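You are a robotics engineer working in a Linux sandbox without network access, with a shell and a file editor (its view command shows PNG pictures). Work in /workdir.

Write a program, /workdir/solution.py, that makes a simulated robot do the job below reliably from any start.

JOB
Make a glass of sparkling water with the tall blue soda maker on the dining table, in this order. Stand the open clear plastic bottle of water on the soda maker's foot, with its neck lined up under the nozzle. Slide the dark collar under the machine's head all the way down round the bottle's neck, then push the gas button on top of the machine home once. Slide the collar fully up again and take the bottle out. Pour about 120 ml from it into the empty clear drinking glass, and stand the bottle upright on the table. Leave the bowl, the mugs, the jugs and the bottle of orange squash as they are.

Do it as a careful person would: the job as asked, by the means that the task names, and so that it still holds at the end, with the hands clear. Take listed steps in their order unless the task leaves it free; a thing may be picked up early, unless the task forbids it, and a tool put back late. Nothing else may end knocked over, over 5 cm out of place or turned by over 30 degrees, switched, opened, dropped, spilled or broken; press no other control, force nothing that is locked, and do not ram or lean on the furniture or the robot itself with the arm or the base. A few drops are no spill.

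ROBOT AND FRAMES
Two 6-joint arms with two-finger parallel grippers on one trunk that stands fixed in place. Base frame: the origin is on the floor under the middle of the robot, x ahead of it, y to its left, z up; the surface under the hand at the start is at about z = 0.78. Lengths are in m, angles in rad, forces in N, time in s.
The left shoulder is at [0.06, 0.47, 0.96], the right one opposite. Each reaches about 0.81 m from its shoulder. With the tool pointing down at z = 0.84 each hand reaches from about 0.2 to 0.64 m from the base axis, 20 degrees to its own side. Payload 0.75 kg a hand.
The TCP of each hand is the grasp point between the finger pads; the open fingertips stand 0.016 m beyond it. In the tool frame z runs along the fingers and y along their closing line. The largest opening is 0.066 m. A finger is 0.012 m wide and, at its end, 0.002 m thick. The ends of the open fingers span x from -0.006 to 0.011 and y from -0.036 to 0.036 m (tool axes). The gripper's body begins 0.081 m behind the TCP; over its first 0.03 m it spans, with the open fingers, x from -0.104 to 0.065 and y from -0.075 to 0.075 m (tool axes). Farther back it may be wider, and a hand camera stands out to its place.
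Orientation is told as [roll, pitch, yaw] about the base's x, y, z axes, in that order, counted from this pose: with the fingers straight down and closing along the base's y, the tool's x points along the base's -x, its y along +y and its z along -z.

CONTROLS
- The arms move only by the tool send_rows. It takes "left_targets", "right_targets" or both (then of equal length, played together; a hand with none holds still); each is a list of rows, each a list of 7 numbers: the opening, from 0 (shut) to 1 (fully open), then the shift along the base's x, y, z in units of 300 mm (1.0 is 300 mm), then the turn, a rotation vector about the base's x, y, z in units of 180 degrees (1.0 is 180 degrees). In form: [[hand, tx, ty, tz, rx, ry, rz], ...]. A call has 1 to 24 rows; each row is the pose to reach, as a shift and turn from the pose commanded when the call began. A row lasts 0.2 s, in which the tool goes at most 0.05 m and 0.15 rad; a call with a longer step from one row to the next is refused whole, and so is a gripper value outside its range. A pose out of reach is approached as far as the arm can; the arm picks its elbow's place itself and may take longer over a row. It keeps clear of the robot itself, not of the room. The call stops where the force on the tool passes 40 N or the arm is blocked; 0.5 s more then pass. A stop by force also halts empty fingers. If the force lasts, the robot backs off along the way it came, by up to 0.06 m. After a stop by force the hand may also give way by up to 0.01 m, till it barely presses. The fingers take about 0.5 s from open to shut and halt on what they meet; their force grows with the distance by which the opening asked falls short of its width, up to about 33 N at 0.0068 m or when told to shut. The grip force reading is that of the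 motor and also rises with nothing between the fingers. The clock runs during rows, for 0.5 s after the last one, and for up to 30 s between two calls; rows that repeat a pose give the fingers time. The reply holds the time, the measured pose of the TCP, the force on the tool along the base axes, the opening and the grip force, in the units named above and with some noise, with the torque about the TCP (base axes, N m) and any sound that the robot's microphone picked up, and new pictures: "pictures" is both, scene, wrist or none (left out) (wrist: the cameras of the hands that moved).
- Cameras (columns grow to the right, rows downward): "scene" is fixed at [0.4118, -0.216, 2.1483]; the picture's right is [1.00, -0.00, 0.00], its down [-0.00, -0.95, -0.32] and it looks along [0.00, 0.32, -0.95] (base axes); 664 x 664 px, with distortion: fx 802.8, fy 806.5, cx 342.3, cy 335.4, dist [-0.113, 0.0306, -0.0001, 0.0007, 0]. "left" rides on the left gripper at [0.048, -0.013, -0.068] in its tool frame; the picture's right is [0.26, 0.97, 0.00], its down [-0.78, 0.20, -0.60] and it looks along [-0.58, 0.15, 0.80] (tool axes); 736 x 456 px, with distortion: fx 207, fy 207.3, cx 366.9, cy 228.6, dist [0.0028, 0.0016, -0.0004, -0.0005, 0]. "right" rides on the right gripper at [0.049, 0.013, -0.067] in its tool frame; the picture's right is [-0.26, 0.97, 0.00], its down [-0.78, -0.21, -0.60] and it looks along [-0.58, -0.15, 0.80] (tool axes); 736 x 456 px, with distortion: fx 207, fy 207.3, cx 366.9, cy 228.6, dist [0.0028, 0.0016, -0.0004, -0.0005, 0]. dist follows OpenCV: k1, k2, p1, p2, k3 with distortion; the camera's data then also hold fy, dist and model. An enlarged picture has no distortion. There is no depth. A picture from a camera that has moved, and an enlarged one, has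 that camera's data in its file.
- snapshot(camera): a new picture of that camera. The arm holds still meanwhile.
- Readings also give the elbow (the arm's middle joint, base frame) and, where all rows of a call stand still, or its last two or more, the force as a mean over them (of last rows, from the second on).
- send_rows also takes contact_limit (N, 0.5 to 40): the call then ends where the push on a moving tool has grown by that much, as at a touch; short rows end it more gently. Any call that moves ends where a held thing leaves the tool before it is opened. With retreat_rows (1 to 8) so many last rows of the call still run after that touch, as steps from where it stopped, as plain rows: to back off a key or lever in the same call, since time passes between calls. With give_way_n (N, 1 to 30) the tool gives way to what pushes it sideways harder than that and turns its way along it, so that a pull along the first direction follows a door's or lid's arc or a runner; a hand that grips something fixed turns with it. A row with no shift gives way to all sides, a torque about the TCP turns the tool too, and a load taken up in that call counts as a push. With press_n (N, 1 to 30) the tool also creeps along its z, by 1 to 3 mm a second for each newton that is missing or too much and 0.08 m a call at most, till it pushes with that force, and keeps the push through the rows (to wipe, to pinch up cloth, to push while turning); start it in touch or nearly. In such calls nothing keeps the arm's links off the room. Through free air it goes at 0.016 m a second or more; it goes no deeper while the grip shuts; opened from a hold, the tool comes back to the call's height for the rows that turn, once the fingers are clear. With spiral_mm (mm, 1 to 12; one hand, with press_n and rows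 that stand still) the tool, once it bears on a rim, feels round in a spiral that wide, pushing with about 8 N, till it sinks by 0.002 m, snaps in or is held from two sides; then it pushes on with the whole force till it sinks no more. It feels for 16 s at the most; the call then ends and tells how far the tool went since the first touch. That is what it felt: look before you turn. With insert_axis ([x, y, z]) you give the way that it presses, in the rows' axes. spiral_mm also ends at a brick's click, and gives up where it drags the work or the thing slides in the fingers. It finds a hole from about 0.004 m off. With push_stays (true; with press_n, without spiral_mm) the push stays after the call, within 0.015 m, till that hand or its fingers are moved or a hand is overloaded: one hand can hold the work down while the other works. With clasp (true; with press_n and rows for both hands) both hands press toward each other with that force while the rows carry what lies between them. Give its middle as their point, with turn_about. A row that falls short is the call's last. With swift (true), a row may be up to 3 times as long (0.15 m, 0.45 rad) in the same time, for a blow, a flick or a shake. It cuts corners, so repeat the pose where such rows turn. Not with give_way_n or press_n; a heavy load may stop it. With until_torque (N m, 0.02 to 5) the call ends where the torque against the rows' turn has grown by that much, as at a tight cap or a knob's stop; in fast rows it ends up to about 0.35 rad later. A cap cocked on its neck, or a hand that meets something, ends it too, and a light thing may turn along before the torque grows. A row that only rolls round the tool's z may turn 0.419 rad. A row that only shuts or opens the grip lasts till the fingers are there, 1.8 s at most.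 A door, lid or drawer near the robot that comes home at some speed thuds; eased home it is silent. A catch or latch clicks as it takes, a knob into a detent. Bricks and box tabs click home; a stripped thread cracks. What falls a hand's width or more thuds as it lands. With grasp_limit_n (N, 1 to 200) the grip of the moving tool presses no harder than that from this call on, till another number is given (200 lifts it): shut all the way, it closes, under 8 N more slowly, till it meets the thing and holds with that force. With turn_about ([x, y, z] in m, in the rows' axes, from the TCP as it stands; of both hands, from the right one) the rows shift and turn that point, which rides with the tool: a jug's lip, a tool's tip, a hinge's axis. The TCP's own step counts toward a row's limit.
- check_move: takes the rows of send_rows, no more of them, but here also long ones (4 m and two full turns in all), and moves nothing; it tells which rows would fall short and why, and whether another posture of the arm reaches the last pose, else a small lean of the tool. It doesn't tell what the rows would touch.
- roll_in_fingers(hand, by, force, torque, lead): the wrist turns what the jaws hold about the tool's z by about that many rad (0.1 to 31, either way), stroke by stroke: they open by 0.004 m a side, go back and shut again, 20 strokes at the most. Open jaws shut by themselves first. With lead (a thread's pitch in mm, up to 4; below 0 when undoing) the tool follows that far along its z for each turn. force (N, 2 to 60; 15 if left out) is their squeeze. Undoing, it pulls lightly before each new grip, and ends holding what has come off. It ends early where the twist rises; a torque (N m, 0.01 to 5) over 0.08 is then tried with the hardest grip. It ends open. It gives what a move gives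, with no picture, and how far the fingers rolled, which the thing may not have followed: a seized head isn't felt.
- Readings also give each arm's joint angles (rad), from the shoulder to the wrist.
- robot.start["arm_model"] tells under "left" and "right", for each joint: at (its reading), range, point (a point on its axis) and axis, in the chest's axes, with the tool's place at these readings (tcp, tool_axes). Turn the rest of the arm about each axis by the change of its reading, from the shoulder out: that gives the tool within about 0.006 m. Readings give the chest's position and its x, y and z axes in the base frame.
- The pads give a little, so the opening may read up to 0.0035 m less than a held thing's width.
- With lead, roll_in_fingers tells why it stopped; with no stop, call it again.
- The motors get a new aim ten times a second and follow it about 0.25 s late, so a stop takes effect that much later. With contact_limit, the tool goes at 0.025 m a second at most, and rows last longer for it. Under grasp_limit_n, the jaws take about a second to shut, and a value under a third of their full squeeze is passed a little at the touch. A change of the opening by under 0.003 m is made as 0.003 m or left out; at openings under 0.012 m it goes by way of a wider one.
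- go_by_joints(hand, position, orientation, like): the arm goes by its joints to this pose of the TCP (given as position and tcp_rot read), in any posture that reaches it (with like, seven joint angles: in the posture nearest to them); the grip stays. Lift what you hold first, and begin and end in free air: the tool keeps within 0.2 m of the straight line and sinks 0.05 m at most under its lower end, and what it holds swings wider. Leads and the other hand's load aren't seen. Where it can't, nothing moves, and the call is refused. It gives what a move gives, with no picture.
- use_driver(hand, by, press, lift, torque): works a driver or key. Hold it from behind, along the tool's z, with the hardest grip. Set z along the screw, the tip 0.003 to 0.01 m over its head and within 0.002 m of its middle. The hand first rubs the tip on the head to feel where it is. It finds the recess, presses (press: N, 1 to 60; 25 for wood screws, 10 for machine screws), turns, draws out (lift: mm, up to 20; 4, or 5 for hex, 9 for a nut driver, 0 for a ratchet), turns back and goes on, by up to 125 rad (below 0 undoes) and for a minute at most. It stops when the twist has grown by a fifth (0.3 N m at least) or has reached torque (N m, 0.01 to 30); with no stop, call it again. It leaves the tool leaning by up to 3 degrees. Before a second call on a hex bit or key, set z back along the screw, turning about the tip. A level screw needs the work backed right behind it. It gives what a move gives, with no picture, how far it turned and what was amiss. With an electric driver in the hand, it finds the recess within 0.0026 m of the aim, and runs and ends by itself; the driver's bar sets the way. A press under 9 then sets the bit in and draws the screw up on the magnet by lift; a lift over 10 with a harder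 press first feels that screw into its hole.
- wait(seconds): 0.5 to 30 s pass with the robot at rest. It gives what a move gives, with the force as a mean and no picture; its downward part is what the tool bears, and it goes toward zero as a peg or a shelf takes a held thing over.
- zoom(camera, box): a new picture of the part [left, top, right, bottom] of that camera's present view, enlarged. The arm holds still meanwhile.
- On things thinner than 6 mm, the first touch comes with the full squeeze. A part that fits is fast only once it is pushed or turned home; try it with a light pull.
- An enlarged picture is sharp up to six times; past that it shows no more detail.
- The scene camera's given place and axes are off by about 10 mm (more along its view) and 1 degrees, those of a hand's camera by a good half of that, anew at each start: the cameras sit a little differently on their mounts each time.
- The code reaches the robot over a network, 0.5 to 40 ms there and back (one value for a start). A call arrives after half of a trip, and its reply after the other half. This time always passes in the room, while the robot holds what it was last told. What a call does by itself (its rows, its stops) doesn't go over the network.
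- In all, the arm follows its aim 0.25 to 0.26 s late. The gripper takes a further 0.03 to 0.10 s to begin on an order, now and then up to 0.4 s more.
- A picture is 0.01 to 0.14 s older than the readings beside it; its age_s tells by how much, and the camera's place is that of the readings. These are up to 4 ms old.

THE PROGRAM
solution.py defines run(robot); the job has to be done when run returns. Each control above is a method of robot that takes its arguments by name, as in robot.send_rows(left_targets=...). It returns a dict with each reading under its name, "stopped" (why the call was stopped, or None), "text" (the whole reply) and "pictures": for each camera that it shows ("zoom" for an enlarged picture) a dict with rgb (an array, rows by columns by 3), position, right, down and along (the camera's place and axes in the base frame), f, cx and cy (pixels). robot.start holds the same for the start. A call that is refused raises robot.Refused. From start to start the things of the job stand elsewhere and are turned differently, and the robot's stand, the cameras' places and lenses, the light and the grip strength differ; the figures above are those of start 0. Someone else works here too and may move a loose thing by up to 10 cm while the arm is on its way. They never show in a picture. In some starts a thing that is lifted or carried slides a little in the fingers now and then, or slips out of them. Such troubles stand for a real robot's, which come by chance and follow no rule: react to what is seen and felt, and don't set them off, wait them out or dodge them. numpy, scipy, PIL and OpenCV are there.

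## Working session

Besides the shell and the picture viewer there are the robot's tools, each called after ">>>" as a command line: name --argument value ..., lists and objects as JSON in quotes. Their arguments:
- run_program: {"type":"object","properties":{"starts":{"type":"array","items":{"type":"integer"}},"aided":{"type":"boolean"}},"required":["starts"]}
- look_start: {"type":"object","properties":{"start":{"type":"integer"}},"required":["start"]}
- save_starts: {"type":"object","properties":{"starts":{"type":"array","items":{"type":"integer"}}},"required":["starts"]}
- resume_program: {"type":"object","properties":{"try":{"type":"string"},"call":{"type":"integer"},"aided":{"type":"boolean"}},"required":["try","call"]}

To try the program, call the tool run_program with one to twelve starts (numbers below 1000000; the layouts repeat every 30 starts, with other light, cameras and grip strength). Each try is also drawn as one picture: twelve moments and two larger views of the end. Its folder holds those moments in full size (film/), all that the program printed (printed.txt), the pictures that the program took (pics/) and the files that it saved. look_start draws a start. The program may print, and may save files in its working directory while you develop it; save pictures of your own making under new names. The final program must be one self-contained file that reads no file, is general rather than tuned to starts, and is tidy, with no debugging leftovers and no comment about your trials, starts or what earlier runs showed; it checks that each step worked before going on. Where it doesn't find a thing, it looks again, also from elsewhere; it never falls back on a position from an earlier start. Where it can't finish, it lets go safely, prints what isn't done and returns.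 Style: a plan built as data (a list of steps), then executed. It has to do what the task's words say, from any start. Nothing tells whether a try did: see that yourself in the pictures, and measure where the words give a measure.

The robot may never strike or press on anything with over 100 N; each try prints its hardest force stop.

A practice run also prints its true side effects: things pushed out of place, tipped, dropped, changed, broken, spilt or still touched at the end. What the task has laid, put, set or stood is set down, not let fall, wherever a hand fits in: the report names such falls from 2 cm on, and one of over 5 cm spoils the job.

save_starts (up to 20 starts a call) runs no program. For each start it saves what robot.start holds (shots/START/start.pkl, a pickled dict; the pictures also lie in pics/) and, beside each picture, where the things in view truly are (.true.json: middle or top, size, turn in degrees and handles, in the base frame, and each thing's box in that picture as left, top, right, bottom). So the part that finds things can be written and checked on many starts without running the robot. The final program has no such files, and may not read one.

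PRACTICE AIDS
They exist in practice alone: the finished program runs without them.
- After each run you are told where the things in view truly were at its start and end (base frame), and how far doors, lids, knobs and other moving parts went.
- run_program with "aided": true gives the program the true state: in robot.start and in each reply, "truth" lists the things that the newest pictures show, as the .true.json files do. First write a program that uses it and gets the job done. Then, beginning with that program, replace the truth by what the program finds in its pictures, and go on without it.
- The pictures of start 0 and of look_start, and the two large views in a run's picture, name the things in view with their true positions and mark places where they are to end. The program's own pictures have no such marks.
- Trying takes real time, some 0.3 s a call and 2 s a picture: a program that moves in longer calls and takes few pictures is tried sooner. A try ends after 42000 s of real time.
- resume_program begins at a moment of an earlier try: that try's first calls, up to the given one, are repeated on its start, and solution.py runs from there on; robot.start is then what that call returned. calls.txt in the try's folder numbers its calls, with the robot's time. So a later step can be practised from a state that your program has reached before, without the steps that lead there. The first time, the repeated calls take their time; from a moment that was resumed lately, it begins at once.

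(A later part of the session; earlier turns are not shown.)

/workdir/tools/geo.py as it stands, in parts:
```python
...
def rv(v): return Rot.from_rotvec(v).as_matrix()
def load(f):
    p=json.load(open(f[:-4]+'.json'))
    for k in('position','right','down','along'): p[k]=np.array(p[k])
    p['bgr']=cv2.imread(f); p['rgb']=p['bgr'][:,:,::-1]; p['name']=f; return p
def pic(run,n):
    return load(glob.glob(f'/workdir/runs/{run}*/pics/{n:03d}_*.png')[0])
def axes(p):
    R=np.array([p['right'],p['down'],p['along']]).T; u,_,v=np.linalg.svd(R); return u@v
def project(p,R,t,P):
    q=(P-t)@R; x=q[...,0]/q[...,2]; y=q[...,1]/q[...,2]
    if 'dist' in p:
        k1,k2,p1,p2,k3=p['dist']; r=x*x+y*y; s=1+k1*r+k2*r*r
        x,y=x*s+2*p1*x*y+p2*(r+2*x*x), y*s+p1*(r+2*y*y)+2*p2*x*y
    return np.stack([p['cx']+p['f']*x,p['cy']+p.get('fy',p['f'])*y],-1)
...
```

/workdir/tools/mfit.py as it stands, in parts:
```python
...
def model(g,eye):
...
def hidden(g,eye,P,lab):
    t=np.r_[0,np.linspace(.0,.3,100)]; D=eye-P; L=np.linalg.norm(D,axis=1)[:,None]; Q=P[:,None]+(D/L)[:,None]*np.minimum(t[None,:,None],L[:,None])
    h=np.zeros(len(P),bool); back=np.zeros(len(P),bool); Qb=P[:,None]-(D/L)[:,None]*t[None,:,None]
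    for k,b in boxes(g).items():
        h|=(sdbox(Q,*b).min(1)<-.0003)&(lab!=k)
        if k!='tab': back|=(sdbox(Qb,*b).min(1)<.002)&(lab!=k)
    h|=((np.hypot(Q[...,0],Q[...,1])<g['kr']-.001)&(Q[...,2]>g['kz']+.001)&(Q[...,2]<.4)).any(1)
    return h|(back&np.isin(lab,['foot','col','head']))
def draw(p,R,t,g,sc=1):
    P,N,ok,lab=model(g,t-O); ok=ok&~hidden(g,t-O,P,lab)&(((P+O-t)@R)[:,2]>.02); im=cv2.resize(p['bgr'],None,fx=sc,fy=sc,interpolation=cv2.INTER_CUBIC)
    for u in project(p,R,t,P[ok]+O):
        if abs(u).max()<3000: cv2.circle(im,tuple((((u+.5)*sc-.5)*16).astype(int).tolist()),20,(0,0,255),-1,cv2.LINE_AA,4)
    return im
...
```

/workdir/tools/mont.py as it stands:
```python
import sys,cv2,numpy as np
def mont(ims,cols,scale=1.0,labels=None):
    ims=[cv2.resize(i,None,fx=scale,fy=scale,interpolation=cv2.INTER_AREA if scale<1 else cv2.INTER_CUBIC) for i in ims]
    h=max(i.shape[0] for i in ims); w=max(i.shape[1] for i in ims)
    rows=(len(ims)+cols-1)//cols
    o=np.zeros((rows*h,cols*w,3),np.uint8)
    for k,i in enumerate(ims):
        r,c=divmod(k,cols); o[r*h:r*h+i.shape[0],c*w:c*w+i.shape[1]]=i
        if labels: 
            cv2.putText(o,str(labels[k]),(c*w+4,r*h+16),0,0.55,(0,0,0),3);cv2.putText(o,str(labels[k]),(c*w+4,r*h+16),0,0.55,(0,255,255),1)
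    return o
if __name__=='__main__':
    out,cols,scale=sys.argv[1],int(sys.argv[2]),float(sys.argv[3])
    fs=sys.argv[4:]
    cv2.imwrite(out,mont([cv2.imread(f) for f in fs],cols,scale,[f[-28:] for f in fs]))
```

>>> run_program --starts '[6,9,10]' --aided true

```text
start 6: the program ran to its end; ended at 35 s after 36 calls; force stops 0; side effects: none; picture: runs/005_start6/film.png
truly, at the start (base frame, m): soda bottle middle [0.526, -0.095, 0.894], turned -114.0 degrees; soda maker's seat top [0.59, 0.2, 0.795], turned -90.0 degrees; soda maker collar middle [0.585, 0.2, 1.15], slid to 0.0006 (shut 0.0, open 0.095); soda maker gas button middle [0.61, 0.2, 1.236], slid to -0.0 (shut 0.0, open 0.004); juice glass middle [0.391, 0.236, 0.828], turned -104.0 degrees; dining table top [0.44, -0.08, 0.78], turned 90.0 degrees
truly, at the end (base frame, m): soda bottle middle [0.526, -0.095, 0.894], turned -114.0 degrees; soda maker's seat top [0.59, 0.2, 0.795], turned -90.0 degrees; soda maker collar middle [0.585, 0.2, 1.15], slid to 0.0006 (shut 0.0, open 0.095); soda maker gas button middle [0.61, 0.2, 1.236], slid to -0.0 (shut 0.0, open 0.004); juice glass middle [0.391, 0.236, 0.828], turned -104.0 degrees; soda maker middle [0.625, 0.2, 1.006], turned -90.0 degrees; wet lettuce leaf middle [0.689, -0.092, 0.792], turned -82.0 degrees; wet lettuce leaf middle [0.689, -0.137, 0.792], turned -80.0 degrees; green side plate middle [0.69, -0.13, 0.792], turned 90.0 degrees; lid middle [0.87, -0.07, 1.058], turned -90.0 degrees; wet lettuce leaf middle [0.69, -0.176, 0.794], turned -89.0 degrees
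truly, parts that move: soda maker collar slides from 0 (shut) to 95 (open) mm: 0.6 at the start, 0.6 to 0.6 on the way, 0.6 at the end; soda maker gas button slides from 0 (shut) to 4 (open) mm: -0 at the start, -0 to -0 on the way, -0 at the end; salad spinner lid turns from 0 (shut) to 105 (open) degrees: -0 at the start, -0 to -0 on the way, -0 at the end; salad spinner crank turns from 0 (shut) to 360 (open) degrees: -0 at the start, -0 to -0 on the way, -0 at the end; salad spinner basket turns from 0 (shut) to 360 (open) degrees: -0 at the start, -0 to -0 on the way, -0 at the end
0.2] T [0.05, 0.05, 0.25] op 0.066 0.0 q [0.499, -0.307, 0.0, 2.173, 1.89, -0.068, -1.861] None ["left hand out of reach, approached as far as the arm can: row 1 (row 1: the arm can't take that pose from this posture; short by 0.02 m and 0.052 rad)"]
 left t 15.2 pos [0.3756, 0.3051, 1.1135] err [-44.4  25.1 113.5] rerr [ 0.85  0.88 17.6 ] F [8.85, -7.41, 0.49] T [0.01, -0.15, -0.01] op 0.066 0.0 q [0.871, -0.478, 0.0, 2.52, 1.133, -0.843, -2.52] None []
 left t 18.7 pos [0.3728, 0.3066, 1.1062] err [-47.2  26.6 106.2] rerr [ 8.54 17.43 -0.28] F [1.1, 0.8, -3.7] T [0.23, 0.19, 0.21] op 0.066 0.1 q [0.531, -0.628, 0.0, 2.417, 2.513, -0.148, -2.494] None []
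 left t 19.6 pos [0.3727, 0.3044, 1.1075] err [-47.3  24.4 107.5] rerr [ 79.28 -21.48 -15.58] F [2.6, -1.8, -2.7] T [0.24, 0.29, 0.04] op 0.066 0.0 q [0.496, -0.628, 0.0, 2.417, 3.021, -0.117, -2.866] None ['left hand out of reach, approached as far as the arm can: row 2 (row 2: joint 4 at its end (1 is at the shoulder); short by 0.002 m and 0.087 rad)']
 left t 23.3 pos [0.373, 0.3065, 1.1196] err [-47.   26.5 119.6] rerr [ 79.01 -20.88  12.59] F [2.3, 1.65, 6.24] T [-0.1, 0.28, -0.29] op 0.066 0.1 q [0.873, -0.51, 0.0, 2.501, 1.204, -0.808, -2.445] None []
 left t 25.1 pos [0.3737, 0.2282, 1.1938] err [-46.3  28.2 113.8] rerr [ 71.48 -40.43  12.5 ] F [-5.53, 7.07, -5.74] T [0.01, -0.12, 0.3] op 0.066 0.0 q [0.911, -0.48, 0.0, 2.217, 1.386, -0.531, -2.758] None []
 left t 26.6 pos [0.3329, 0.3365, 1.2075] err [-27.1 -23.5 107.5] rerr [ 80.18 -17.99   7.78] F [9.0, -4.2, 4.4] T [0.01, -0.07, -0.27] op 0.066 0.1 q [0.948, -0.789, 0.0, 2.351, 1.641, -0.805, -3.058] None ['left hand out of reach, approached as far as the arm can: row 5 (row 5: joint 6 at its end (1 is at the shoulder); short by 0.02 m and 0.035 rad)']
ik [ 0.37 -0.43  0.    2.55 -0.81 -0.73  0.66] 3.149852472980614e-07
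jump right t 30.2 pos [0.3641, -0.2497, 1.0907] err [ 4.1  0.3 -9.3] rerr [-1.13  1.28 -0.32] F [12.5, 6.3, -2.7] T [-0.19, 0.19, -0.27] op 0.066 0.1 q [0.37, -0.408, 0.0, 2.552, -0.815, -0.717, 0.661] None []
 right t 33.0 pos [0.5511, -0.0802, 1.1091] err [  1.1  -0.2 -10.9] rerr [-0.51  0.71 -0.3 ] F [-15.42, -7.59, -3.57] T [0.07, -0.13, -0.33] op 0.066 0.1 q [0.464, 0.429, 0.0, 1.236, -1.995, -0.78, 1.822] None []
 right t 34.7 pos [0.4567, -0.0463, 1.1229] err [  6.7   3.7 -27.1] rerr [-1.92  1.65 -0.05] F [12.18, 10.97, 1.34] T [0.29, -0.2, -0.07] op 0.066 0.0 q [0.796, 0.182, 0.0, 1.436, -3.014, -0.525, 2.991] None []

start 9: the program ran to its end; ended at 36 s after 36 calls; force stops 0; side effects: none; picture: runs/005_start9/film.png
truly, at the start (base frame, m): soda bottle middle [0.471, -0.087, 0.894], turned -43.0 degrees; soda maker's seat top [0.59, 0.2, 0.795], turned -90.0 degrees; soda maker collar middle [0.585, 0.2, 1.15], slid to 0.0006 (shut 0.0, open 0.095); soda maker gas button middle [0.61, 0.2, 1.236], slid to -0.0 (shut 0.0, open 0.004); juice glass middle [0.392, 0.394, 0.828], turned -8.0 degrees; dining table top [0.44, -0.08, 0.78], turned 90.0 degrees
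truly, at the end (base frame, m): soda bottle middle [0.471, -0.087, 0.894], turned -43.0 degrees; soda maker's seat top [0.59, 0.2, 0.795], turned -90.0 degrees; soda maker collar middle [0.585, 0.2, 1.15], slid to 0.0006 (shut 0.0, open 0.095); soda maker gas button middle [0.61, 0.2, 1.236], slid to -0.0 (shut 0.0, open 0.004); juice glass middle [0.392, 0.394, 0.828], turned -8.0 degrees; soda maker middle [0.625, 0.2, 1.006], turned -90.0 degrees; wet lettuce leaf middle [0.689, -0.092, 0.792], turned -82.0 degrees; lid middle [0.87, -0.07, 1.058], turned -90.0 degrees; wet lettuce leaf middle [0.689, -0.137, 0.792], turned -80.0 degrees; green side plate middle [0.69, -0.13, 0.792], turned 90.0 degrees; wet lettuce leaf middle [0.69, -0.176, 0.794], turned -89.0 degrees
truly, parts that move: soda maker collar slides from 0 (shut) to 95 (open) mm: 0.6 at the start, 0.6 to 0.6 on the way, 0.6 at the end; soda maker gas button slides from 0 (shut) to 4 (open) mm: -0 at the start, -0 to -0 on the way, -0 at the end; salad spinner lid turns from 0 (shut) to 105 (open) degrees: -0 at the start, -0 to -0 on the way, -0 at the end; salad spinner crank turns from 0 (shut) to 360 (open) degrees: -0 at the start, -0 to -0 on the way, -0 at the end; salad spinner basket turns from 0 (shut) to 360 (open) degrees: -0 at the start, -0 to -0 on the way, -0 at the end
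 T [0.11, 0.08, 0.38] op 0.0661 0.2 q [0.503, -0.307, 0.0, 2.176, 1.939, -0.066, -1.92] None ["left hand out of reach, approached as far as the arm can: row 1 (row 1: the arm can't take that pose from this posture; short by 0.019 m and 0.052 rad)"]
 left t 15.5 pos [0.3748, 0.3042, 1.1142] err [-45.2  24.2 114.2] rerr [ 0.76  1.14 17.09] F [9.73, -7.27, 2.07] T [-0.03, 0.34, -0.29] op 0.0661 0.0 q [0.869, -0.483, 0.0, 2.52, 1.133, -0.829, -2.522] None []
 left t 18.9 pos [0.3729, 0.3057, 1.1063] err [-47.1  25.7 106.3] rerr [ 8.83 17.48 -0.05] F [2.4, -1.6, -4.4] T [0.31, 0.27, 0.3] op 0.0661 0.2 q [0.538, -0.625, 0.0, 2.414, 2.494, -0.159, -2.475] None []
 left t 20.1 pos [0.3727, 0.304, 1.11] err [-47.3  24.  110. ] rerr [ 79.44 -21.82 -15.34] F [6.2, -3.6, 1.1] T [0.31, 0.39, 0.06] op 0.0661 0.1 q [0.499, -0.628, 0.0, 2.412, 2.967, -0.117, -2.817] None ['left hand out of reach, approached as far as the arm can: row 2 (row 2: joint 4 at its end (1 is at the shoulder); short by 0.002 m and 0.087 rad)']
 left t 23.9 pos [0.3713, 0.3058, 1.1194] err [-48.7  25.8 119.4] rerr [ 79.53 -21.1   12.08] F [1.76, 2.73, 5.46] T [0.03, 0.17, -0.4] op 0.0661 0.0 q [0.878, -0.517, 0.0, 2.503, 1.213, -0.805, -2.464] None []
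 left t 25.7 pos [0.3714, 0.2268, 1.1931] err [-48.6  26.8 113.1] rerr [ 72.13 -40.66  11.94] F [-6.43, 7.68, -6.11] T [0.01, -0.17, 0.4] op 0.0661 0.0 q [0.92, -0.482, 0.0, 2.217, 1.403, -0.536, -2.786] None []
 left t 27.3 pos [0.3352, 0.3282, 1.2085] err [-24.8 -31.8 108.5] rerr [ 80.25 -19.11   6.54] F [8.6, -5.5, 5.4] T [0.01, -0.12, -0.47] op 0.0661 0.0 q [0.942, -0.77, 0.0, 2.339, 1.639, -0.775, -3.061] None ['left hand out of reach, approached as far as the arm can: row 5 (row 5: joint 6 at its end (1 is at the shoulder); short by 0.029 m and 0.052 rad)']
ik [ 0.37 -0.43  0.    2.55 -0.81 -0.73  0.66] 3.151095253032802e-07
jump right t 31.0 pos [0.3649, -0.2504, 1.0912] err [ 4.9 -0.4 -8.8] rerr [-0.82  1.23 -0.55] F [13.1, 5.0, -1.4] T [-0.18, 0.27, -0.36] op 0.0661 0.1 q [0.37, -0.408, 0.0, 2.552, -0.806, -0.716, 0.658] None []
 right t 33.8 pos [0.5494, -0.0843, 1.1097] err [ -0.6  -4.3 -10.3] rerr [-0.48  0.93 -0.22] F [-16.9, -7.8, -4.33] T [0.16, -0.14, -0.36] op 0.0661 0.0 q [0.459, 0.419, 0.0, 1.251, -1.99, -0.785, 1.817] None []
 right t 35.7 pos [0.4569, -0.046, 1.1263] err [  6.9   4.  -23.7] rerr [-1.46  1.67 -0.24] F [13.58, 12.49, 2.95] T [0.19, -0.09, 0.03] op 0.0661 0.0 q [0.798, 0.18, 0.0, 1.429, -3.016, -0.531, 3.0] None []

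start 10: the program ran to its end; ended at 35 s after 36 calls; force stops 0; side effects: none; picture: runs/005_start10/film.png
truly, at the start (base frame, m): soda bottle middle [0.495, -0.121, 0.894], turned 3.0 degrees; soda maker's seat top [0.59, 0.2, 0.795], turned -90.0 degrees; soda maker collar middle [0.585, 0.2, 1.15], slid to 0.0006 (shut 0.0, open 0.095); soda maker gas button middle [0.61, 0.2, 1.236], slid to -0.0 (shut 0.0, open 0.004); juice glass middle [0.444, 0.412, 0.828], turned 83.0 degrees; dining table top [0.44, -0.08, 0.78], turned 90.0 degrees
truly, at the end (base frame, m): soda bottle middle [0.495, -0.121, 0.894], turned 3.0 degrees; soda maker's seat top [0.59, 0.2, 0.795], turned -90.0 degrees; soda maker collar middle [0.585, 0.2, 1.15], slid to 0.0006 (shut 0.0, open 0.095); soda maker gas button middle [0.61, 0.2, 1.236], slid to -0.0 (shut 0.0, open 0.004); juice glass middle [0.444, 0.412, 0.828], turned 83.0 degrees; soda maker middle [0.625, 0.2, 1.006], turned -90.0 degrees; wet lettuce leaf middle [0.689, -0.092, 0.792], turned -82.0 degrees; lid middle [0.87, -0.07, 1.058], turned -90.0 degrees; wet lettuce leaf middle [0.689, -0.137, 0.792], turned -80.0 degrees; green side plate middle [0.69, -0.13, 0.792], turned 90.0 degrees; wet lettuce leaf middle [0.69, -0.176, 0.794], turned -89.0 degrees
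truly, parts that move: soda maker collar slides from 0 (shut) to 95 (open) mm: 0.6 at the start, 0.6 to 0.6 on the way, 0.6 at the end; soda maker gas button slides from 0 (shut) to 4 (open) mm: -0 at the start, -0 to -0 on the way, -0 at the end; salad spinner lid turns from 0 (shut) to 105 (open) degrees: -0 at the start, -0 to -0 on the way, -0 at the end; salad spinner crank turns from 0 (shut) to 360 (open) degrees: -0 at the start, -0 to -0 on the way, -0 at the end; salad spinner basket turns from 0 (shut) to 360 (open) degrees: -0 at the start, -0 to -0 on the way, -0 at the end
0.15, 0.44] op 0.0659 0.0 q [0.497, -0.305, 0.0, 2.171, 2.065, -0.058, -2.049] None ["left hand out of reach, approached as far as the arm can: row 1 (row 1: the arm can't take that pose from this posture; short by 0.02 m and 0.052 rad)"]
 left t 15.4 pos [0.3763, 0.3037, 1.1112] err [-43.7  23.7 111.2] rerr [ 1.07  1.59 17.32] F [10.9, -9.5, 1.46] T [-0.06, 0.35, -0.32] op 0.0659 0.0 q [0.866, -0.475, 0.0, 2.519, 1.138, -0.827, -2.524] None []
 left t 18.8 pos [0.3741, 0.3069, 1.1055] err [-45.9  26.9 105.5] rerr [ 8.93 17.56 -0.4 ] F [4.8, -1.4, -3.7] T [0.23, 0.26, 0.19] op 0.0659 0.1 q [0.52, -0.623, 0.0, 2.414, 2.606, -0.145, -2.594] None []
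 left t 19.8 pos [0.3737, 0.3049, 1.1071] err [-46.3  24.9 107.1] rerr [ 80.83 -22.06 -15.89] F [2.2, -1.0, -6.5] T [0.03, 0.04, 0.0] op 0.0659 0.1 q [0.494, -0.623, 0.0, 2.412, 3.004, -0.12, -2.878] None ['left hand out of reach, approached as far as the arm can: row 2 (row 2: joint 4 at its end (1 is at the shoulder); short by 0.002 m and 0.105 rad)']
 left t 23.6 pos [0.3726, 0.3059, 1.1209] err [-47.4  25.9 120.9] rerr [ 80.2  -21.28  12.22] F [2.91, 1.66, 7.7] T [-0.09, 0.29, -0.34] op 0.0659 0.1 q [0.873, -0.515, 0.0, 2.498, 1.213, -0.801, -2.48] None []
 left t 25.3 pos [0.3727, 0.2269, 1.193] err [-47.3  26.9 113. ] rerr [ 72.93 -41.35  12.11] F [-7.16, 9.14, -6.65] T [0.02, -0.13, 0.24] op 0.0659 0.0 q [0.916, -0.478, 0.0, 2.217, 1.388, -0.534, -2.789] None []
 left t 26.9 pos [0.3359, 0.3273, 1.2065] err [-24.1 -32.7 106.5] rerr [ 81.49 -19.36   6.92] F [10.0, -7.3, 6.2] T [0.05, -0.09, -0.4] op 0.0659 0.0 q [0.949, -0.763, 0.0, 2.346, 1.618, -0.787, -3.058] None ['left hand out of reach, approached as far as the arm can: row 5 (row 5: joint 6 at its end (1 is at the shoulder); short by 0.03 m and 0.052 rad)']
ik [ 0.37 -0.43  0.    2.55 -0.81 -0.73  0.66] 3.1648221637989007e-07
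jump right t 30.6 pos [0.3645, -0.2506, 1.0907] err [ 4.5 -0.6 -9.3] rerr [-0.87  1.33 -0.5 ] F [12.0, 4.6, -1.4] T [-0.2, 0.21, -0.31] op 0.0659 0.1 q [0.368, -0.408, 0.0, 2.552, -0.81, -0.717, 0.661] None []
 right t 33.4 pos [0.5508, -0.0814, 1.1095] err [  0.8  -1.4 -10.5] rerr [-0.75  0.89 -0.32] F [-15.18, -7.37, -3.7] T [-0.06, -0.18, -0.31] op 0.0659 0.0 q [0.464, 0.428, 0.0, 1.236, -2.004, -0.782, 1.831] None []
 right t 35.2 pos [0.4551, -0.0452, 1.1256] err [  5.1   4.8 -24.4] rerr [-1.86  1.81 -0.09] F [13.26, 12.69, 2.31] T [0.38, -0.26, -0.06] op 0.0659 0.1 q [0.801, 0.18, 0.0, 1.428, -3.025, -0.536, 3.005] None []
```

```bash
cd /workdir; cat > tools/mfit2.py <<'E'
from mfit import *
import pickle
def chan(p):
    im=cv2.GaussianBlur(p['rgb'].astype(np.float32),(0,0),0.7)
    p['im']=im; p['blue']=(im[...,2]-im[...,0])/(im[...,2]+im[...,0]+20)
def samp(im,U):
    sh=U.shape[:-1]; U=U.reshape(-1,1,2).astype(np.float32) if U.ndim==2 else U.astype(np.float32)
    o=cv2.remap(im,U,None,cv2.INTER_LINEAR,borderMode=cv2.BORDER_REPLICATE); return o.reshape(sh+im.shape[2:])
def pose(p,x): return rv(x[3:])@axes(p),p['position']+x[:3]
def visible(p,x,g):
    R,t=pose(p,x); P,N,ok,lab=model(g,t-O); ok=ok&~hidden(g,t-O,P,lab)&(((P+O-t)@R)[:,2]>.03)
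    u=project(p,R,t,P+O); n=project(p,R,t,P+O+N*1e-4)-u; n/=np.linalg.norm(n,axis=1)[:,None]+1e-12
    # true picture normal: perpendicular to the contour's run
    tg=np.roll(u,-1,0)-u; tb=u-np.roll(u,1,0); tg=np.where((np.linalg.norm(tg,axis=1)<np.linalg.norm(tb,axis=1))[:,None],tg,tb)
    m=np.c_[tg[:,1],-tg[:,0]]; m/=np.linalg.norm(m,axis=1)[:,None]+1e-12; m*=np.sign((m*n).sum(1))[:,None]; m[lab=='noztip']=n[lab=='noztip']
    H,W=p['blue'].shape; ok&=(u[:,0]>3)&(u[:,0]<W-4)&(u[:,1]>3)&(u[:,1]<H-4)
    return u,m,ok,lab
def coarse(p,g,rng=70):
    u,n,ok,lab=visible(p,np.zeros(6),g); ok&=np.isin(lab,['foot','col','head']); u=u[ok]; n=n[ok]
    b=np.clip(gaussian_filter(p['blue'],2),0,.2); s=np.arange(-rng,rng+1,2); S=np.stack(np.meshgrid(s,s),-1).reshape(-1,1,2)
    sc=(samp(b,u-4*n+S)-samp(b,u+4*n+S)).mean(1); k=S[sc.argmax(),0]
    R=axes(p); x=np.zeros(6); x[3:]=R@np.array([k[1],-k[0],0])/p['f']; return x
def match(p,x,g,w):
    u,n,ok,lab=visible(p,x,g); s=np.arange(-w-2,w+2.01,.5); U=u[:,None]+n[:,None]*s[None,:,None]
    b=np.clip(samp(p['blue'],U),-.05,.2); c=samp(p['im'],U)
    db=(b[:,:-8]-b[:,8:]); dc=np.linalg.norm(c[:,2:-6+0][:,1:-0 or None][:,:len(s)-8]-c[:,5:][:,:len(s)-8],axis=2) if 0 else np.linalg.norm(c[:,3:len(s)-5]-c[:,5:len(s)-3],axis=2)
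    s=s[4:-4]; body=np.isin(lab,['foot','col','head'])[:,None]; inv=np.isin(lab,['disp','button'])[:,None]
    sc=np.where(body,dc*np.clip(db/.08,0,1),np.where(inv,dc*np.clip(-db/.08,0,1),dc))*np.exp(-.5*(s/w)**2)
    k=sc.argmax(1); i=np.arange(len(k)); ok&=(sc[i,k]>8)&(k>0)&(k<len(s)-1); k=np.clip(k,1,len(s)-2)
    a,b_,c_=sc[i,k-1],sc[i,k],sc[i,k+1]; off=s[k]+.25*(a-c_)/(a-2*b_+c_-1e-9)
    if w>5: ok&=body[:,0]|inv[:,0]
    return np.where(ok)[0],(u+n*off[:,None])[ok],n[ok]
def res(p,x,g,m):
    R,t=pose(p,x); P=model(g,t-O)[0][m[0]]; return ((project(p,R,t,P+O)-m[1])*m[2]).sum(1)
def fit(p,g,x=None,ws=(14,10,7,5,3)):
    if x is None: x=coarse(p,g)
    for w in ws:
        m=match(p,x,g,w); sg=w/4
        f=lambda x: np.r_[np.arcsinh(res(p,x,g,m)/sg),x[:3]/.01,x[3:]/.04]
        x=least_squares(f,x,loss='soft_l1',x_scale=.01,max_nfev=8).x
    return x,m
if __name__=='__main__':
    pics=[pic('003',n) for n in(3,8,12,15)]+[pic('004',n) for n in(10,11,16,17)]
    for s in(6,9,10):
        fs=sorted(glob.glob(f'/workdir/runs/005_start{s}/pics/*.png'))[3:]
        pics+=[load(f) for f in fs[:7]+fs[-8:]]
    for s in(1,2,3,8,15,16,21,24,32,34):
        p=load(f'/workdir/shots/{s}/pics/000_scene.png'); p['bgr']=pickle.load(open(f'/workdir/shots/{s}/start.pkl','rb'))['pictures']['scene']['rgb'][:,:,::-1].copy(); p['rgb']=p['bgr'][:,:,::-1]
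        T={t['name']:t for t in json.load(open(f'/workdir/shots/{s}/pics/000_scene.true.json'))['things']}; p['position']=p['position']-[0,T["soda maker's seat"]['top'][1]-.2,0]; pics.append(p)
    for p in pics: chan(p)
    g=dict(G); g.update(fy=.06,hx0=-.05,kz=.325)
    X=[fit(p,g)[0] for p in pics]
    free=[k for k in g if k not in('hz1','cz0','cz1','bz','fz','tr')]
    for it,w in enumerate((8,6,6,5,4,4,3,3,2.5)):
        M=[match(p,x,g,w) for p,x in zip(pics,X)]
        A=np.zeros((len(free),)*2); b=np.zeros(len(free)); keep=[]; tot=[]
        for p,x,m in zip(pics,X,M):
            r=res(p,x,g,m); W=1/(1+(r/(w/4))**2); tot+=list(r)
            Jx=np.array([(res(p,x+np.eye(6)[i]*1e-5,g,m)-r)/1e-5 for i in range(6)]).T
            Jg=np.array([(res(p,x,{**g,k:g[k]+1e-5},m)-r)/1e-5 for k in free]).T
            Pm=np.diag([1/.01**2]*3+[1/.04**2]*3)
            Hxx=np.linalg.inv(Jx.T@(Jx*W[:,None])+Pm); Hxg=Jx.T@(Jg*W[:,None]); bx=-Jx.T@(W*r)-Pm@x
            A+=Jg.T@(Jg*W[:,None])-Hxg.T@Hxx@Hxg; b+=-Jg.T@(W*r)-Hxg.T@Hxx@bx; keep.append((Hxx,Hxg,bx))
        dg=np.linalg.solve(A+np.eye(len(free))/.003**2,b)
        for k,v in zip(free,dg): g[k]+=v
        X=[x+H@(bx-Hg@dg) for x,(H,Hg,bx) in zip(X,keep)]
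        if it in(1,3): X=[fit(p,g)[0] for p in pics]
        print(w,len(tot),np.median(np.abs(tot)))
    print({k:round(float(v),4) for k,v in g.items()})
    pickle.dump(g,open('/workdir/tools/g.pkl','wb'))
    for p,x,m in zip(pics,X,M): print(p['name'][-32:],(x[:3]*1000).round(1),np.degrees(x[3:]).round(2),len(m[0]),np.median(np.abs(res(p,x,g,m))).round(2))
    cv2.imwrite('/workdir/view/a.png',mont([draw(pics[i],*pose(pics[i],X[i]),g) for i in(0,2,5,7,10,13,16,18,19)],3,1))
E
cd tools; time python3 mfit2.py
```

```text
8 5893 0.5670482142239786
6 5864 0.4940142072925007
6 6098 0.42234224593656056
5 9026 0.5162927094316206
4 8905 0.4060751672348612
4 8921 0.39451350915765215
3 8730 0.3498750511482236
3 8716 0.33290509681892244
2.5 8612 0.30367033994984705
{'fx0': -0.0795, 'fx1': 0.1526, 'fy': 0.0662, 'fz': 0.015, 'fr': 0.0144, 'cx0': 0.0628, 'cx1': 0.1453, 'cy': 0.0527, 'cz0': 0.01, 'cz1': 0.4, 'cr': 0.0261, 'hx0': -0.0399, 'hx1': 0.1444, 'hy': 0.0495, 'hz0': 0.3563, 'hz1': 0.452, 'hr': 0.0166, 'tx0': -0.0694, 'tx1': -0.0256, 'ty': 0.0171, 'tz0': 0.3385, 'tz1': 0.3444, 'tr': 0.002, 'kr': 0.0296, 'kz': 0.325, 'nr': 0.003, 'nz': 0.2498, 'br': 0.0175, 'bz': 0.459, 'dy': 0.0252, 'dz0': 0.3997, 'dz1': 0.4161}
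uns/003_start0/pics/003_zoom.png [ -2.3  -2.7 -14.3] [-0.99  0.67  0.2 ] 130 0.23
uns/003_start0/pics/008_zoom.png [ -7.  -19.7  -1.2] [ 4.01  2.26 -0.83] 212 0.54
uns/003_start0/pics/012_zoom.png [-15.1  12.2   3.7] [ 2.96 -0.74 -1.25] 174 0.27
uns/003_start0/pics/015_left.png [ 6.2 19.4 16. ] [ 1.28  2.79 -0.86] 102 0.42
ns/004_start0/pics/010_right.png [  4.1 -11.1 -10.8] [ 3.19  2.95 -0.63] 117 0.41
uns/004_start0/pics/011_zoom.png [-6.   2.   2.1] [-1.72  0.79 -0.79] 23 0.22
uns/004_start0/pics/016_left.png [-14.4   7.9  -4.5] [3.94 0.25 1.61] 141 0.21
uns/004_start0/pics/017_zoom.png [-9.8  7.8 -6.9] [ 3.94 -0.7   1.55] 118 0.22
uns/005_start6/pics/002_left.png [-8.9 13.5 24.6] [ 2.08 -5.54 -5.7 ] 72 0.33
uns/005_start6/pics/005_left.png [-16.6 -13.7   2.5] [ 2.8  -2.8  -1.59] 152 0.14
uns/005_start6/pics/006_zoom.png [-14.3 -14.2   1. ] [ 2.8  -3.32 -1.52] 152 0.3
uns/005_start6/pics/008_left.png [-21.6 -15.2   2.4] [ 2.78 -2.11  1.87] 146 0.3
uns/005_start6/pics/010_left.png [-14.5  -6.4  10.8] [ 4.44 -0.02 -0.57] 139 0.59
uns/005_start6/pics/013_left.png [-18.7  -4.6  12. ] [ 4.56 -0.14 -1.16] 156 0.3
uns/005_start6/pics/014_zoom.png [-18.4  -4.9  12.2] [ 4.57 -0.17 -1.15] 149 0.38
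ns/005_start6/pics/032_right.png [-1.3 -5.3 -0.8] [-1.95 -1.99 -0.42] 157 0.38
uns/005_start6/pics/033_zoom.png [-2.  -4.7 23.7] [-3.83 -0.34 -0.39] 140 0.35
ns/005_start6/pics/035_right.png [ 7.5 -6.7 10.7] [-1.07 -2.3   1.52] 111 0.21
uns/005_start6/pics/036_zoom.png [ 7.8 -6.7 12.5] [-1.32 -2.15  1.54] 107 0.26
uns/005_start6/pics/037_zoom.png [ 5.9 -4.6  8. ] [-0.71 -2.29  1.16] 88 0.29
ns/005_start6/pics/039_right.png [ 4.  -5.8 11.7] [-1.87 -0.73  2.4 ] 176 0.33
uns/005_start6/pics/040_zoom.png [ 4.3 -4.2 13.3] [-2.04 -0.57  2.24] 175 0.43
uns/005_start6/pics/041_zoom.png [ 2.1 -2.3 11.9] [-1.7  -0.38  1.8 ] 119 0.64
uns/005_start9/pics/002_left.png [-14.1  -6.6  11.3] [-0.93  0.32 -4.03] 147 0.27
uns/005_start9/pics/005_left.png [-14.4 -10.9   6. ] [-2.52 -3.26 -1.75] 157 0.2
uns/005_start9/pics/006_zoom.png [-10.7 -11.3   4. ] [-2.48 -4.09 -1.72] 148 0.21
uns/005_start9/pics/008_left.png [-17.  -14.    0.6] [-1.3  -1.11  4.4 ] 145 0.36
uns/005_start9/pics/010_left.png [-9.8 -1.5 12.7] [1.21 2.23 2.07] 139 0.5
uns/005_start9/pics/013_left.png [-12.   -1.3  11.3] [0.75 1.05 0.7 ] 160 0.31
uns/005_start9/pics/014_zoom.png [-12.2  -1.3  12.5] [0.87 1.26 0.69] 158 0.36
ns/005_start9/pics/032_right.png [ 9.7 -3.1 -3.5] [ 2.48  0.93 -2.92] 153 0.26
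uns/005_start9/pics/033_zoom.png [ 8.7 -2.9  6.8] [ 1.58  1.77 -3.03] 147 0.39
ns/005_start9/pics/035_right.png [13.6 -9.6 -6.4] [ 4.15 -0.19 -0.76] 114 0.36
uns/005_start9/pics/036_zoom.png [ 14.4 -10.8  -6.5] [ 4.12 -0.13 -0.6 ] 96 0.37
uns/005_start9/pics/037_zoom.png [-8.8 -1.8 -1.7] [ 3.47  0.31 -4.14] 84 0.48
ns/005_start9/pics/039_right.png [0.2 9.6 9.5] [ 1.6   1.94 -3.03] 128 0.42
uns/005_start9/pics/040_zoom.png [11.1  3.8 13.9] [ 1.23  2.41 -1.54] 143 0.42
uns/005_start9/pics/041_zoom.png [11.   3.4  8. ] [ 2.01  2.07 -1.53] 87 0.36
ns/005_start10/pics/002_left.png [10.  -5.8 -6.1] [ 3.54  0.4  -3.32] 142 0.36
ns/005_start10/pics/005_left.png [ 11.2 -15.1   5. ] [ 2.01 -1.01 -4.53] 150 0.19
ns/005_start10/pics/006_zoom.png [ 13.9 -14.6   3.8] [ 2.11 -1.61 -4.65] 144 0.22
ns/005_start10/pics/008_left.png [ 14.2 -16.4   6.1] [ 1.82 -2.49 -2.75] 149 0.34
ns/005_start10/pics/010_left.png [  6.8 -24.5  10.7] [ 0.86 -0.78  4.11] 101 0.42
ns/005_start10/pics/013_left.png [  6.8 -20.1  -2.5] [ 0.97 -2.03 -2.24] 140 0.4
ns/005_start10/pics/014_zoom.png [ 11.8 -15.2   9.7] [ 2.55 -0.33 -3.99] 134 0.38
s/005_start10/pics/032_right.png [1.5 0.3 2.1] [-0.52  1.22 -0.44] 149 0.4
ns/005_start10/pics/033_zoom.png [ 3.7 -0.3  1.6] [-0.63  1.49 -0.19] 150 0.49
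s/005_start10/pics/035_right.png [ 5.9 -7.2 -9. ] [ 1.56 -0.82 -0.08] 110 0.29
ns/005_start10/pics/036_zoom.png [ 4.  -5.5 -7.9] [ 1.43 -0.72 -0.44] 104 0.36
ns/005_start10/pics/037_zoom.png [ 0.2 -2.8 -9. ] [ 1.6 -0.7 -1.1] 87 0.34
s/005_start10/pics/039_right.png [ 6.9  6.6 11.8] [ 0.42  0.54 -0.12] 138 0.38
ns/005_start10/pics/040_zoom.png [ 8.   7.  12.9] [ 0.27  0.65 -0.07] 138 0.37
ns/005_start10/pics/041_zoom.png [ 5.5 10.5  8.1] [ 1.46  1.04 -0.67] 82 0.55
rkdir/shots/1/pics/000_scene.png [4.3 1.  2.2] [-0.44 -0.23 -0.1 ] 142 0.21
rkdir/shots/2/pics/000_scene.png [-0.3  7.9  1.6] [ 0.01 -0.43 -0.12] 157 0.13
rkdir/shots/3/pics/000_scene.png [0.4 0.1 0.2] [0.09 0.4  0.01] 146 0.13
rkdir/shots/8/pics/000_scene.png [0.1 9.3 2.5] [-0.54  0.4  -0.63] 142 0.13
kdir/shots/15/pics/000_scene.png [ -3.4   5.9 -10.8] [-0.54 -0.01 -0.35] 181 0.17
kdir/shots/16/pics/000_scene.png [ 5.9  5.2 15.5] [-0.45 -0.71 -0.49] 176 0.16
kdir/shots/21/pics/000_scene.png [-0.2  6.4 -3.6] [ 0.08 -1.02 -0.68] 177 0.29
kdir/shots/24/pics/000_scene.png [-6.9 -6.3 -3.6] [-0.04 -0.34 -0.77] 160 0.11
kdir/shots/32/pics/000_scene.png [-7.2 -3.4  9.5] [-1.4   0.24 -1.06] 182 0.22
kdir/shots/34/pics/000_scene.png [ 3.6  1.7 -4.8] [-1.09 -1.14  0.65] 169 0.09
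real	3m57.433s
user	3m57.104s
sys	0m0.589s
```

View /workdir/view/a.png

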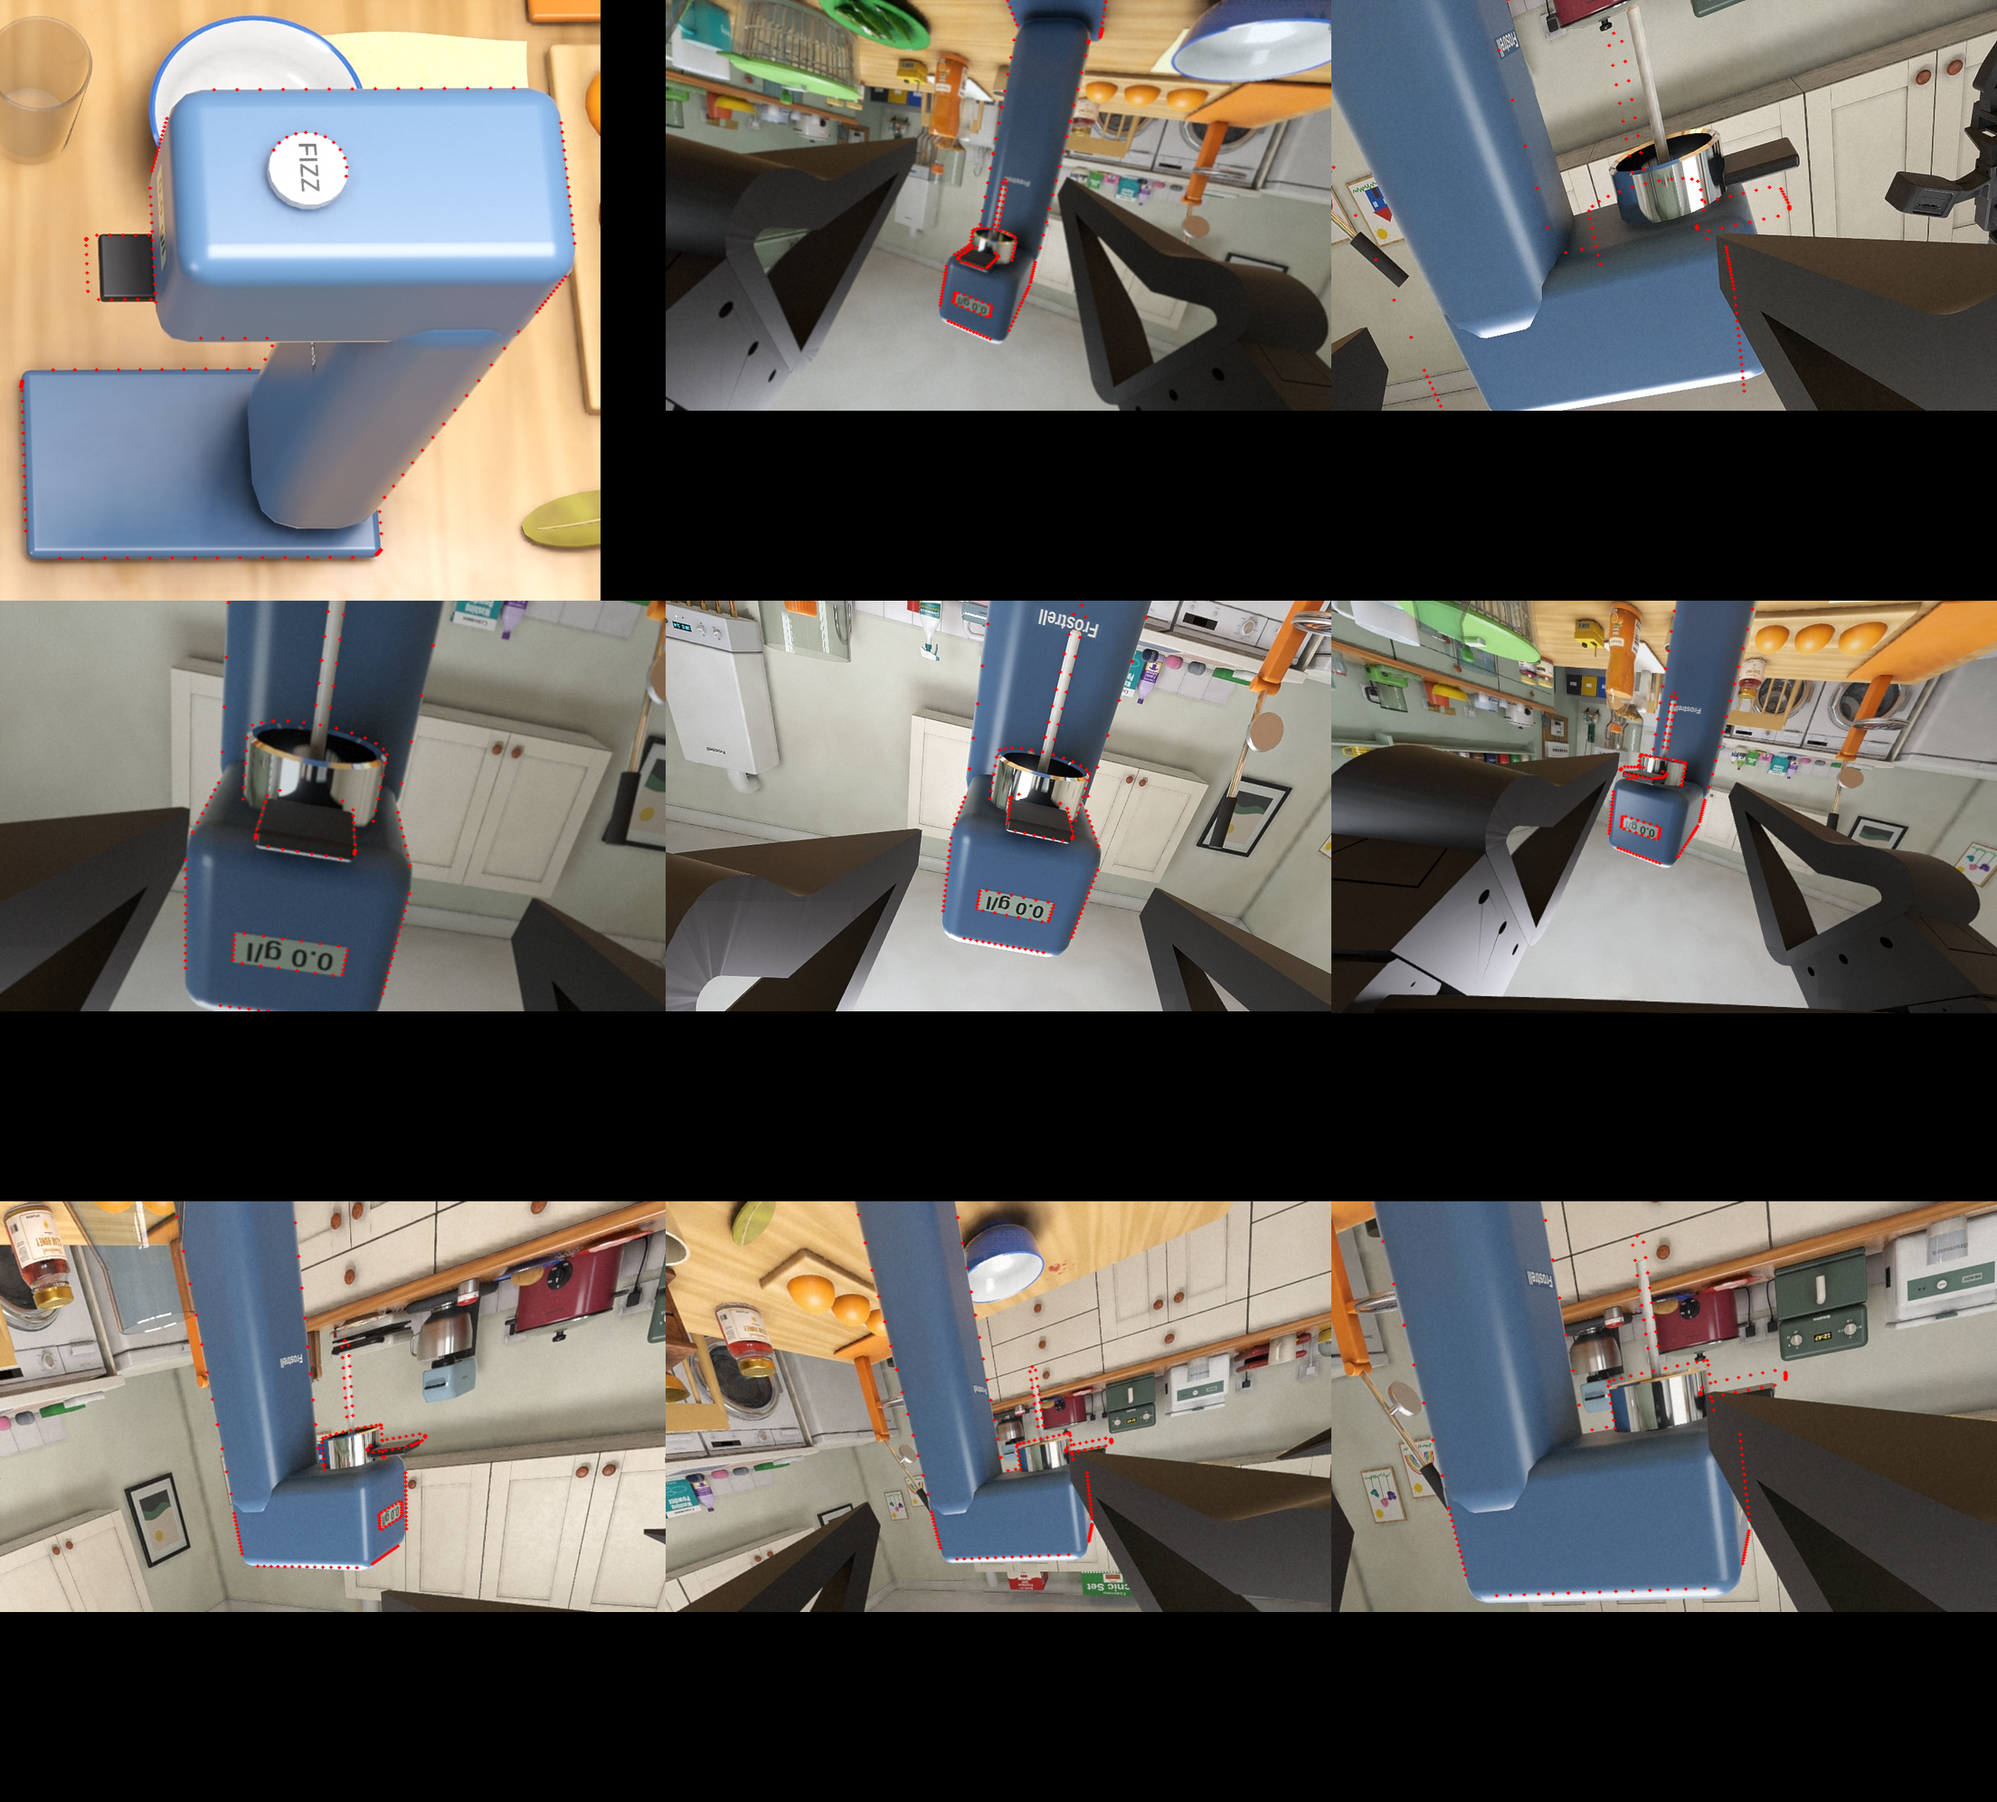

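```bash
cd /workdir; ls; ls tools parts runs; python3 -c "
import pickle; print(pickle.load(open('tools/g.pkl','rb')))"
```

```text
parts
pics
runs
shots
solution.py
start0
tools
view
parts:
dev0.py

runs:
003_start0
004_start0
005_start10
005_start6
005_start9

tools:
g.pkl
geo.py
kin.py
mfit.py
mfit2.py
mont.py
summ.py
up.py
{'fx0': np.float64(-0.07945534745415447), 'fx1': np.float64(0.15258033643594765), 'fy': np.float64(0.0662155632615237), 'fz': 0.015, 'fr': np.float64(0.014400920525630202), 'cx0': np.float64(0.0628480313239585), 'cx1': np.float64(0.14533649859154862), 'cy': np.float64(0.05274999187004209), 'cz0': 0.01, 'cz1': 0.4, 'cr': np.float64(0.026111568893906482), 'hx0': np.float64(-0.03989412589174651), 'hx1': np.float64(0.14436341753254803), 'hy': np.float64(0.04946579003821395), 'hz0': np.float64(0.3562688301544035), 'hz1': 0.452, 'hr': np.float64(0.016618295312878274), 'tx0': np.float64(-0.06937672940017427), 'tx1': np.float64(-0.025626698706295276), 'ty': np.float64(0.01708486326528832), 'tz0': np.float64(0.3385402873339188), 'tz1': np.float64(0.34437488471813577), 'tr': 0.002, 'kr': np.float64(0.029587691965516697), 'kz': np.float64(0.32495544922990144), 'nr': np.float64(0.0029653145851817574), 'nz': np.float64(0.2497633424884945), 'br': np.float64(0.01752963175243833), 'bz': 0.459, 'dy': np.float64(0.025156371632970336), 'dz0': np.float64(0.3996818039228056), 'dz1': np.float64(0.4161226206789582)}
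```

```bash
cd /workdir/tools; sed -i "s/g=dict(G); g.update(fy=.06,hx0=-.05,kz=.325)/g={k:float(v) for k,v in pickle.load(open('g.pkl','rb')).items()}; g.update(fx0=-.08,fx1=.15,fy=.065,fr=.004,tx0=-.064,tx1=-.028,ty=.016,kz=.33,nz=.258,kr=.028,hr=.014)/; s/'fz','tr')\]/'fz','tr','fr','fx0','fx1','fy')]/; s/for it,w in enumerate((8,6,6,5,4,4,3,3,2.5))/for it,w in enumerate((5,5,4,4,3,3,2.5))/; s/if it in(1,3)/if it in(2,)/; s#/workdir/tools/g.pkl','wb'#/workdir/tools/g2.pkl','wb'#; s#view/a.png#view/m.png#" mfit2.py; (python3 mfit2.py > mfit2.log 2>&1 &) ; cd ..; python3 - <<'E'
import sys; sys.path.insert(0,'tools')
from mont import *
import pickle
acc=np.zeros((456,736,3))
base=None
o=np.zeros((456*2,736*2,3),np.uint8)+255
for s in range(16):
    im=pickle.load(open(f'shots/{s}/start.pkl','rb'))['pictures']['left']['rgb'][:,:,::-1]
    im=cv2.resize(im,None,fx=2,fy=2,interpolation=cv2.INTER_CUBIC)
    m=(cv2.GaussianBlur(im.max(2),(0,0),1.5)<70).astype(np.uint8)
    cs,_=cv2.findContours(m,cv2.RETR_LIST,cv2.CHAIN_APPROX_NONE)
    cv2.drawContours(o,[c for c in cs if len(c)>300],-1,tuple(int(x) for x in np.random.RandomState(s).randint(0,220,3)),1)
cv2.imwrite('view/a.png',o)
E
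```

```text
(no output)
```

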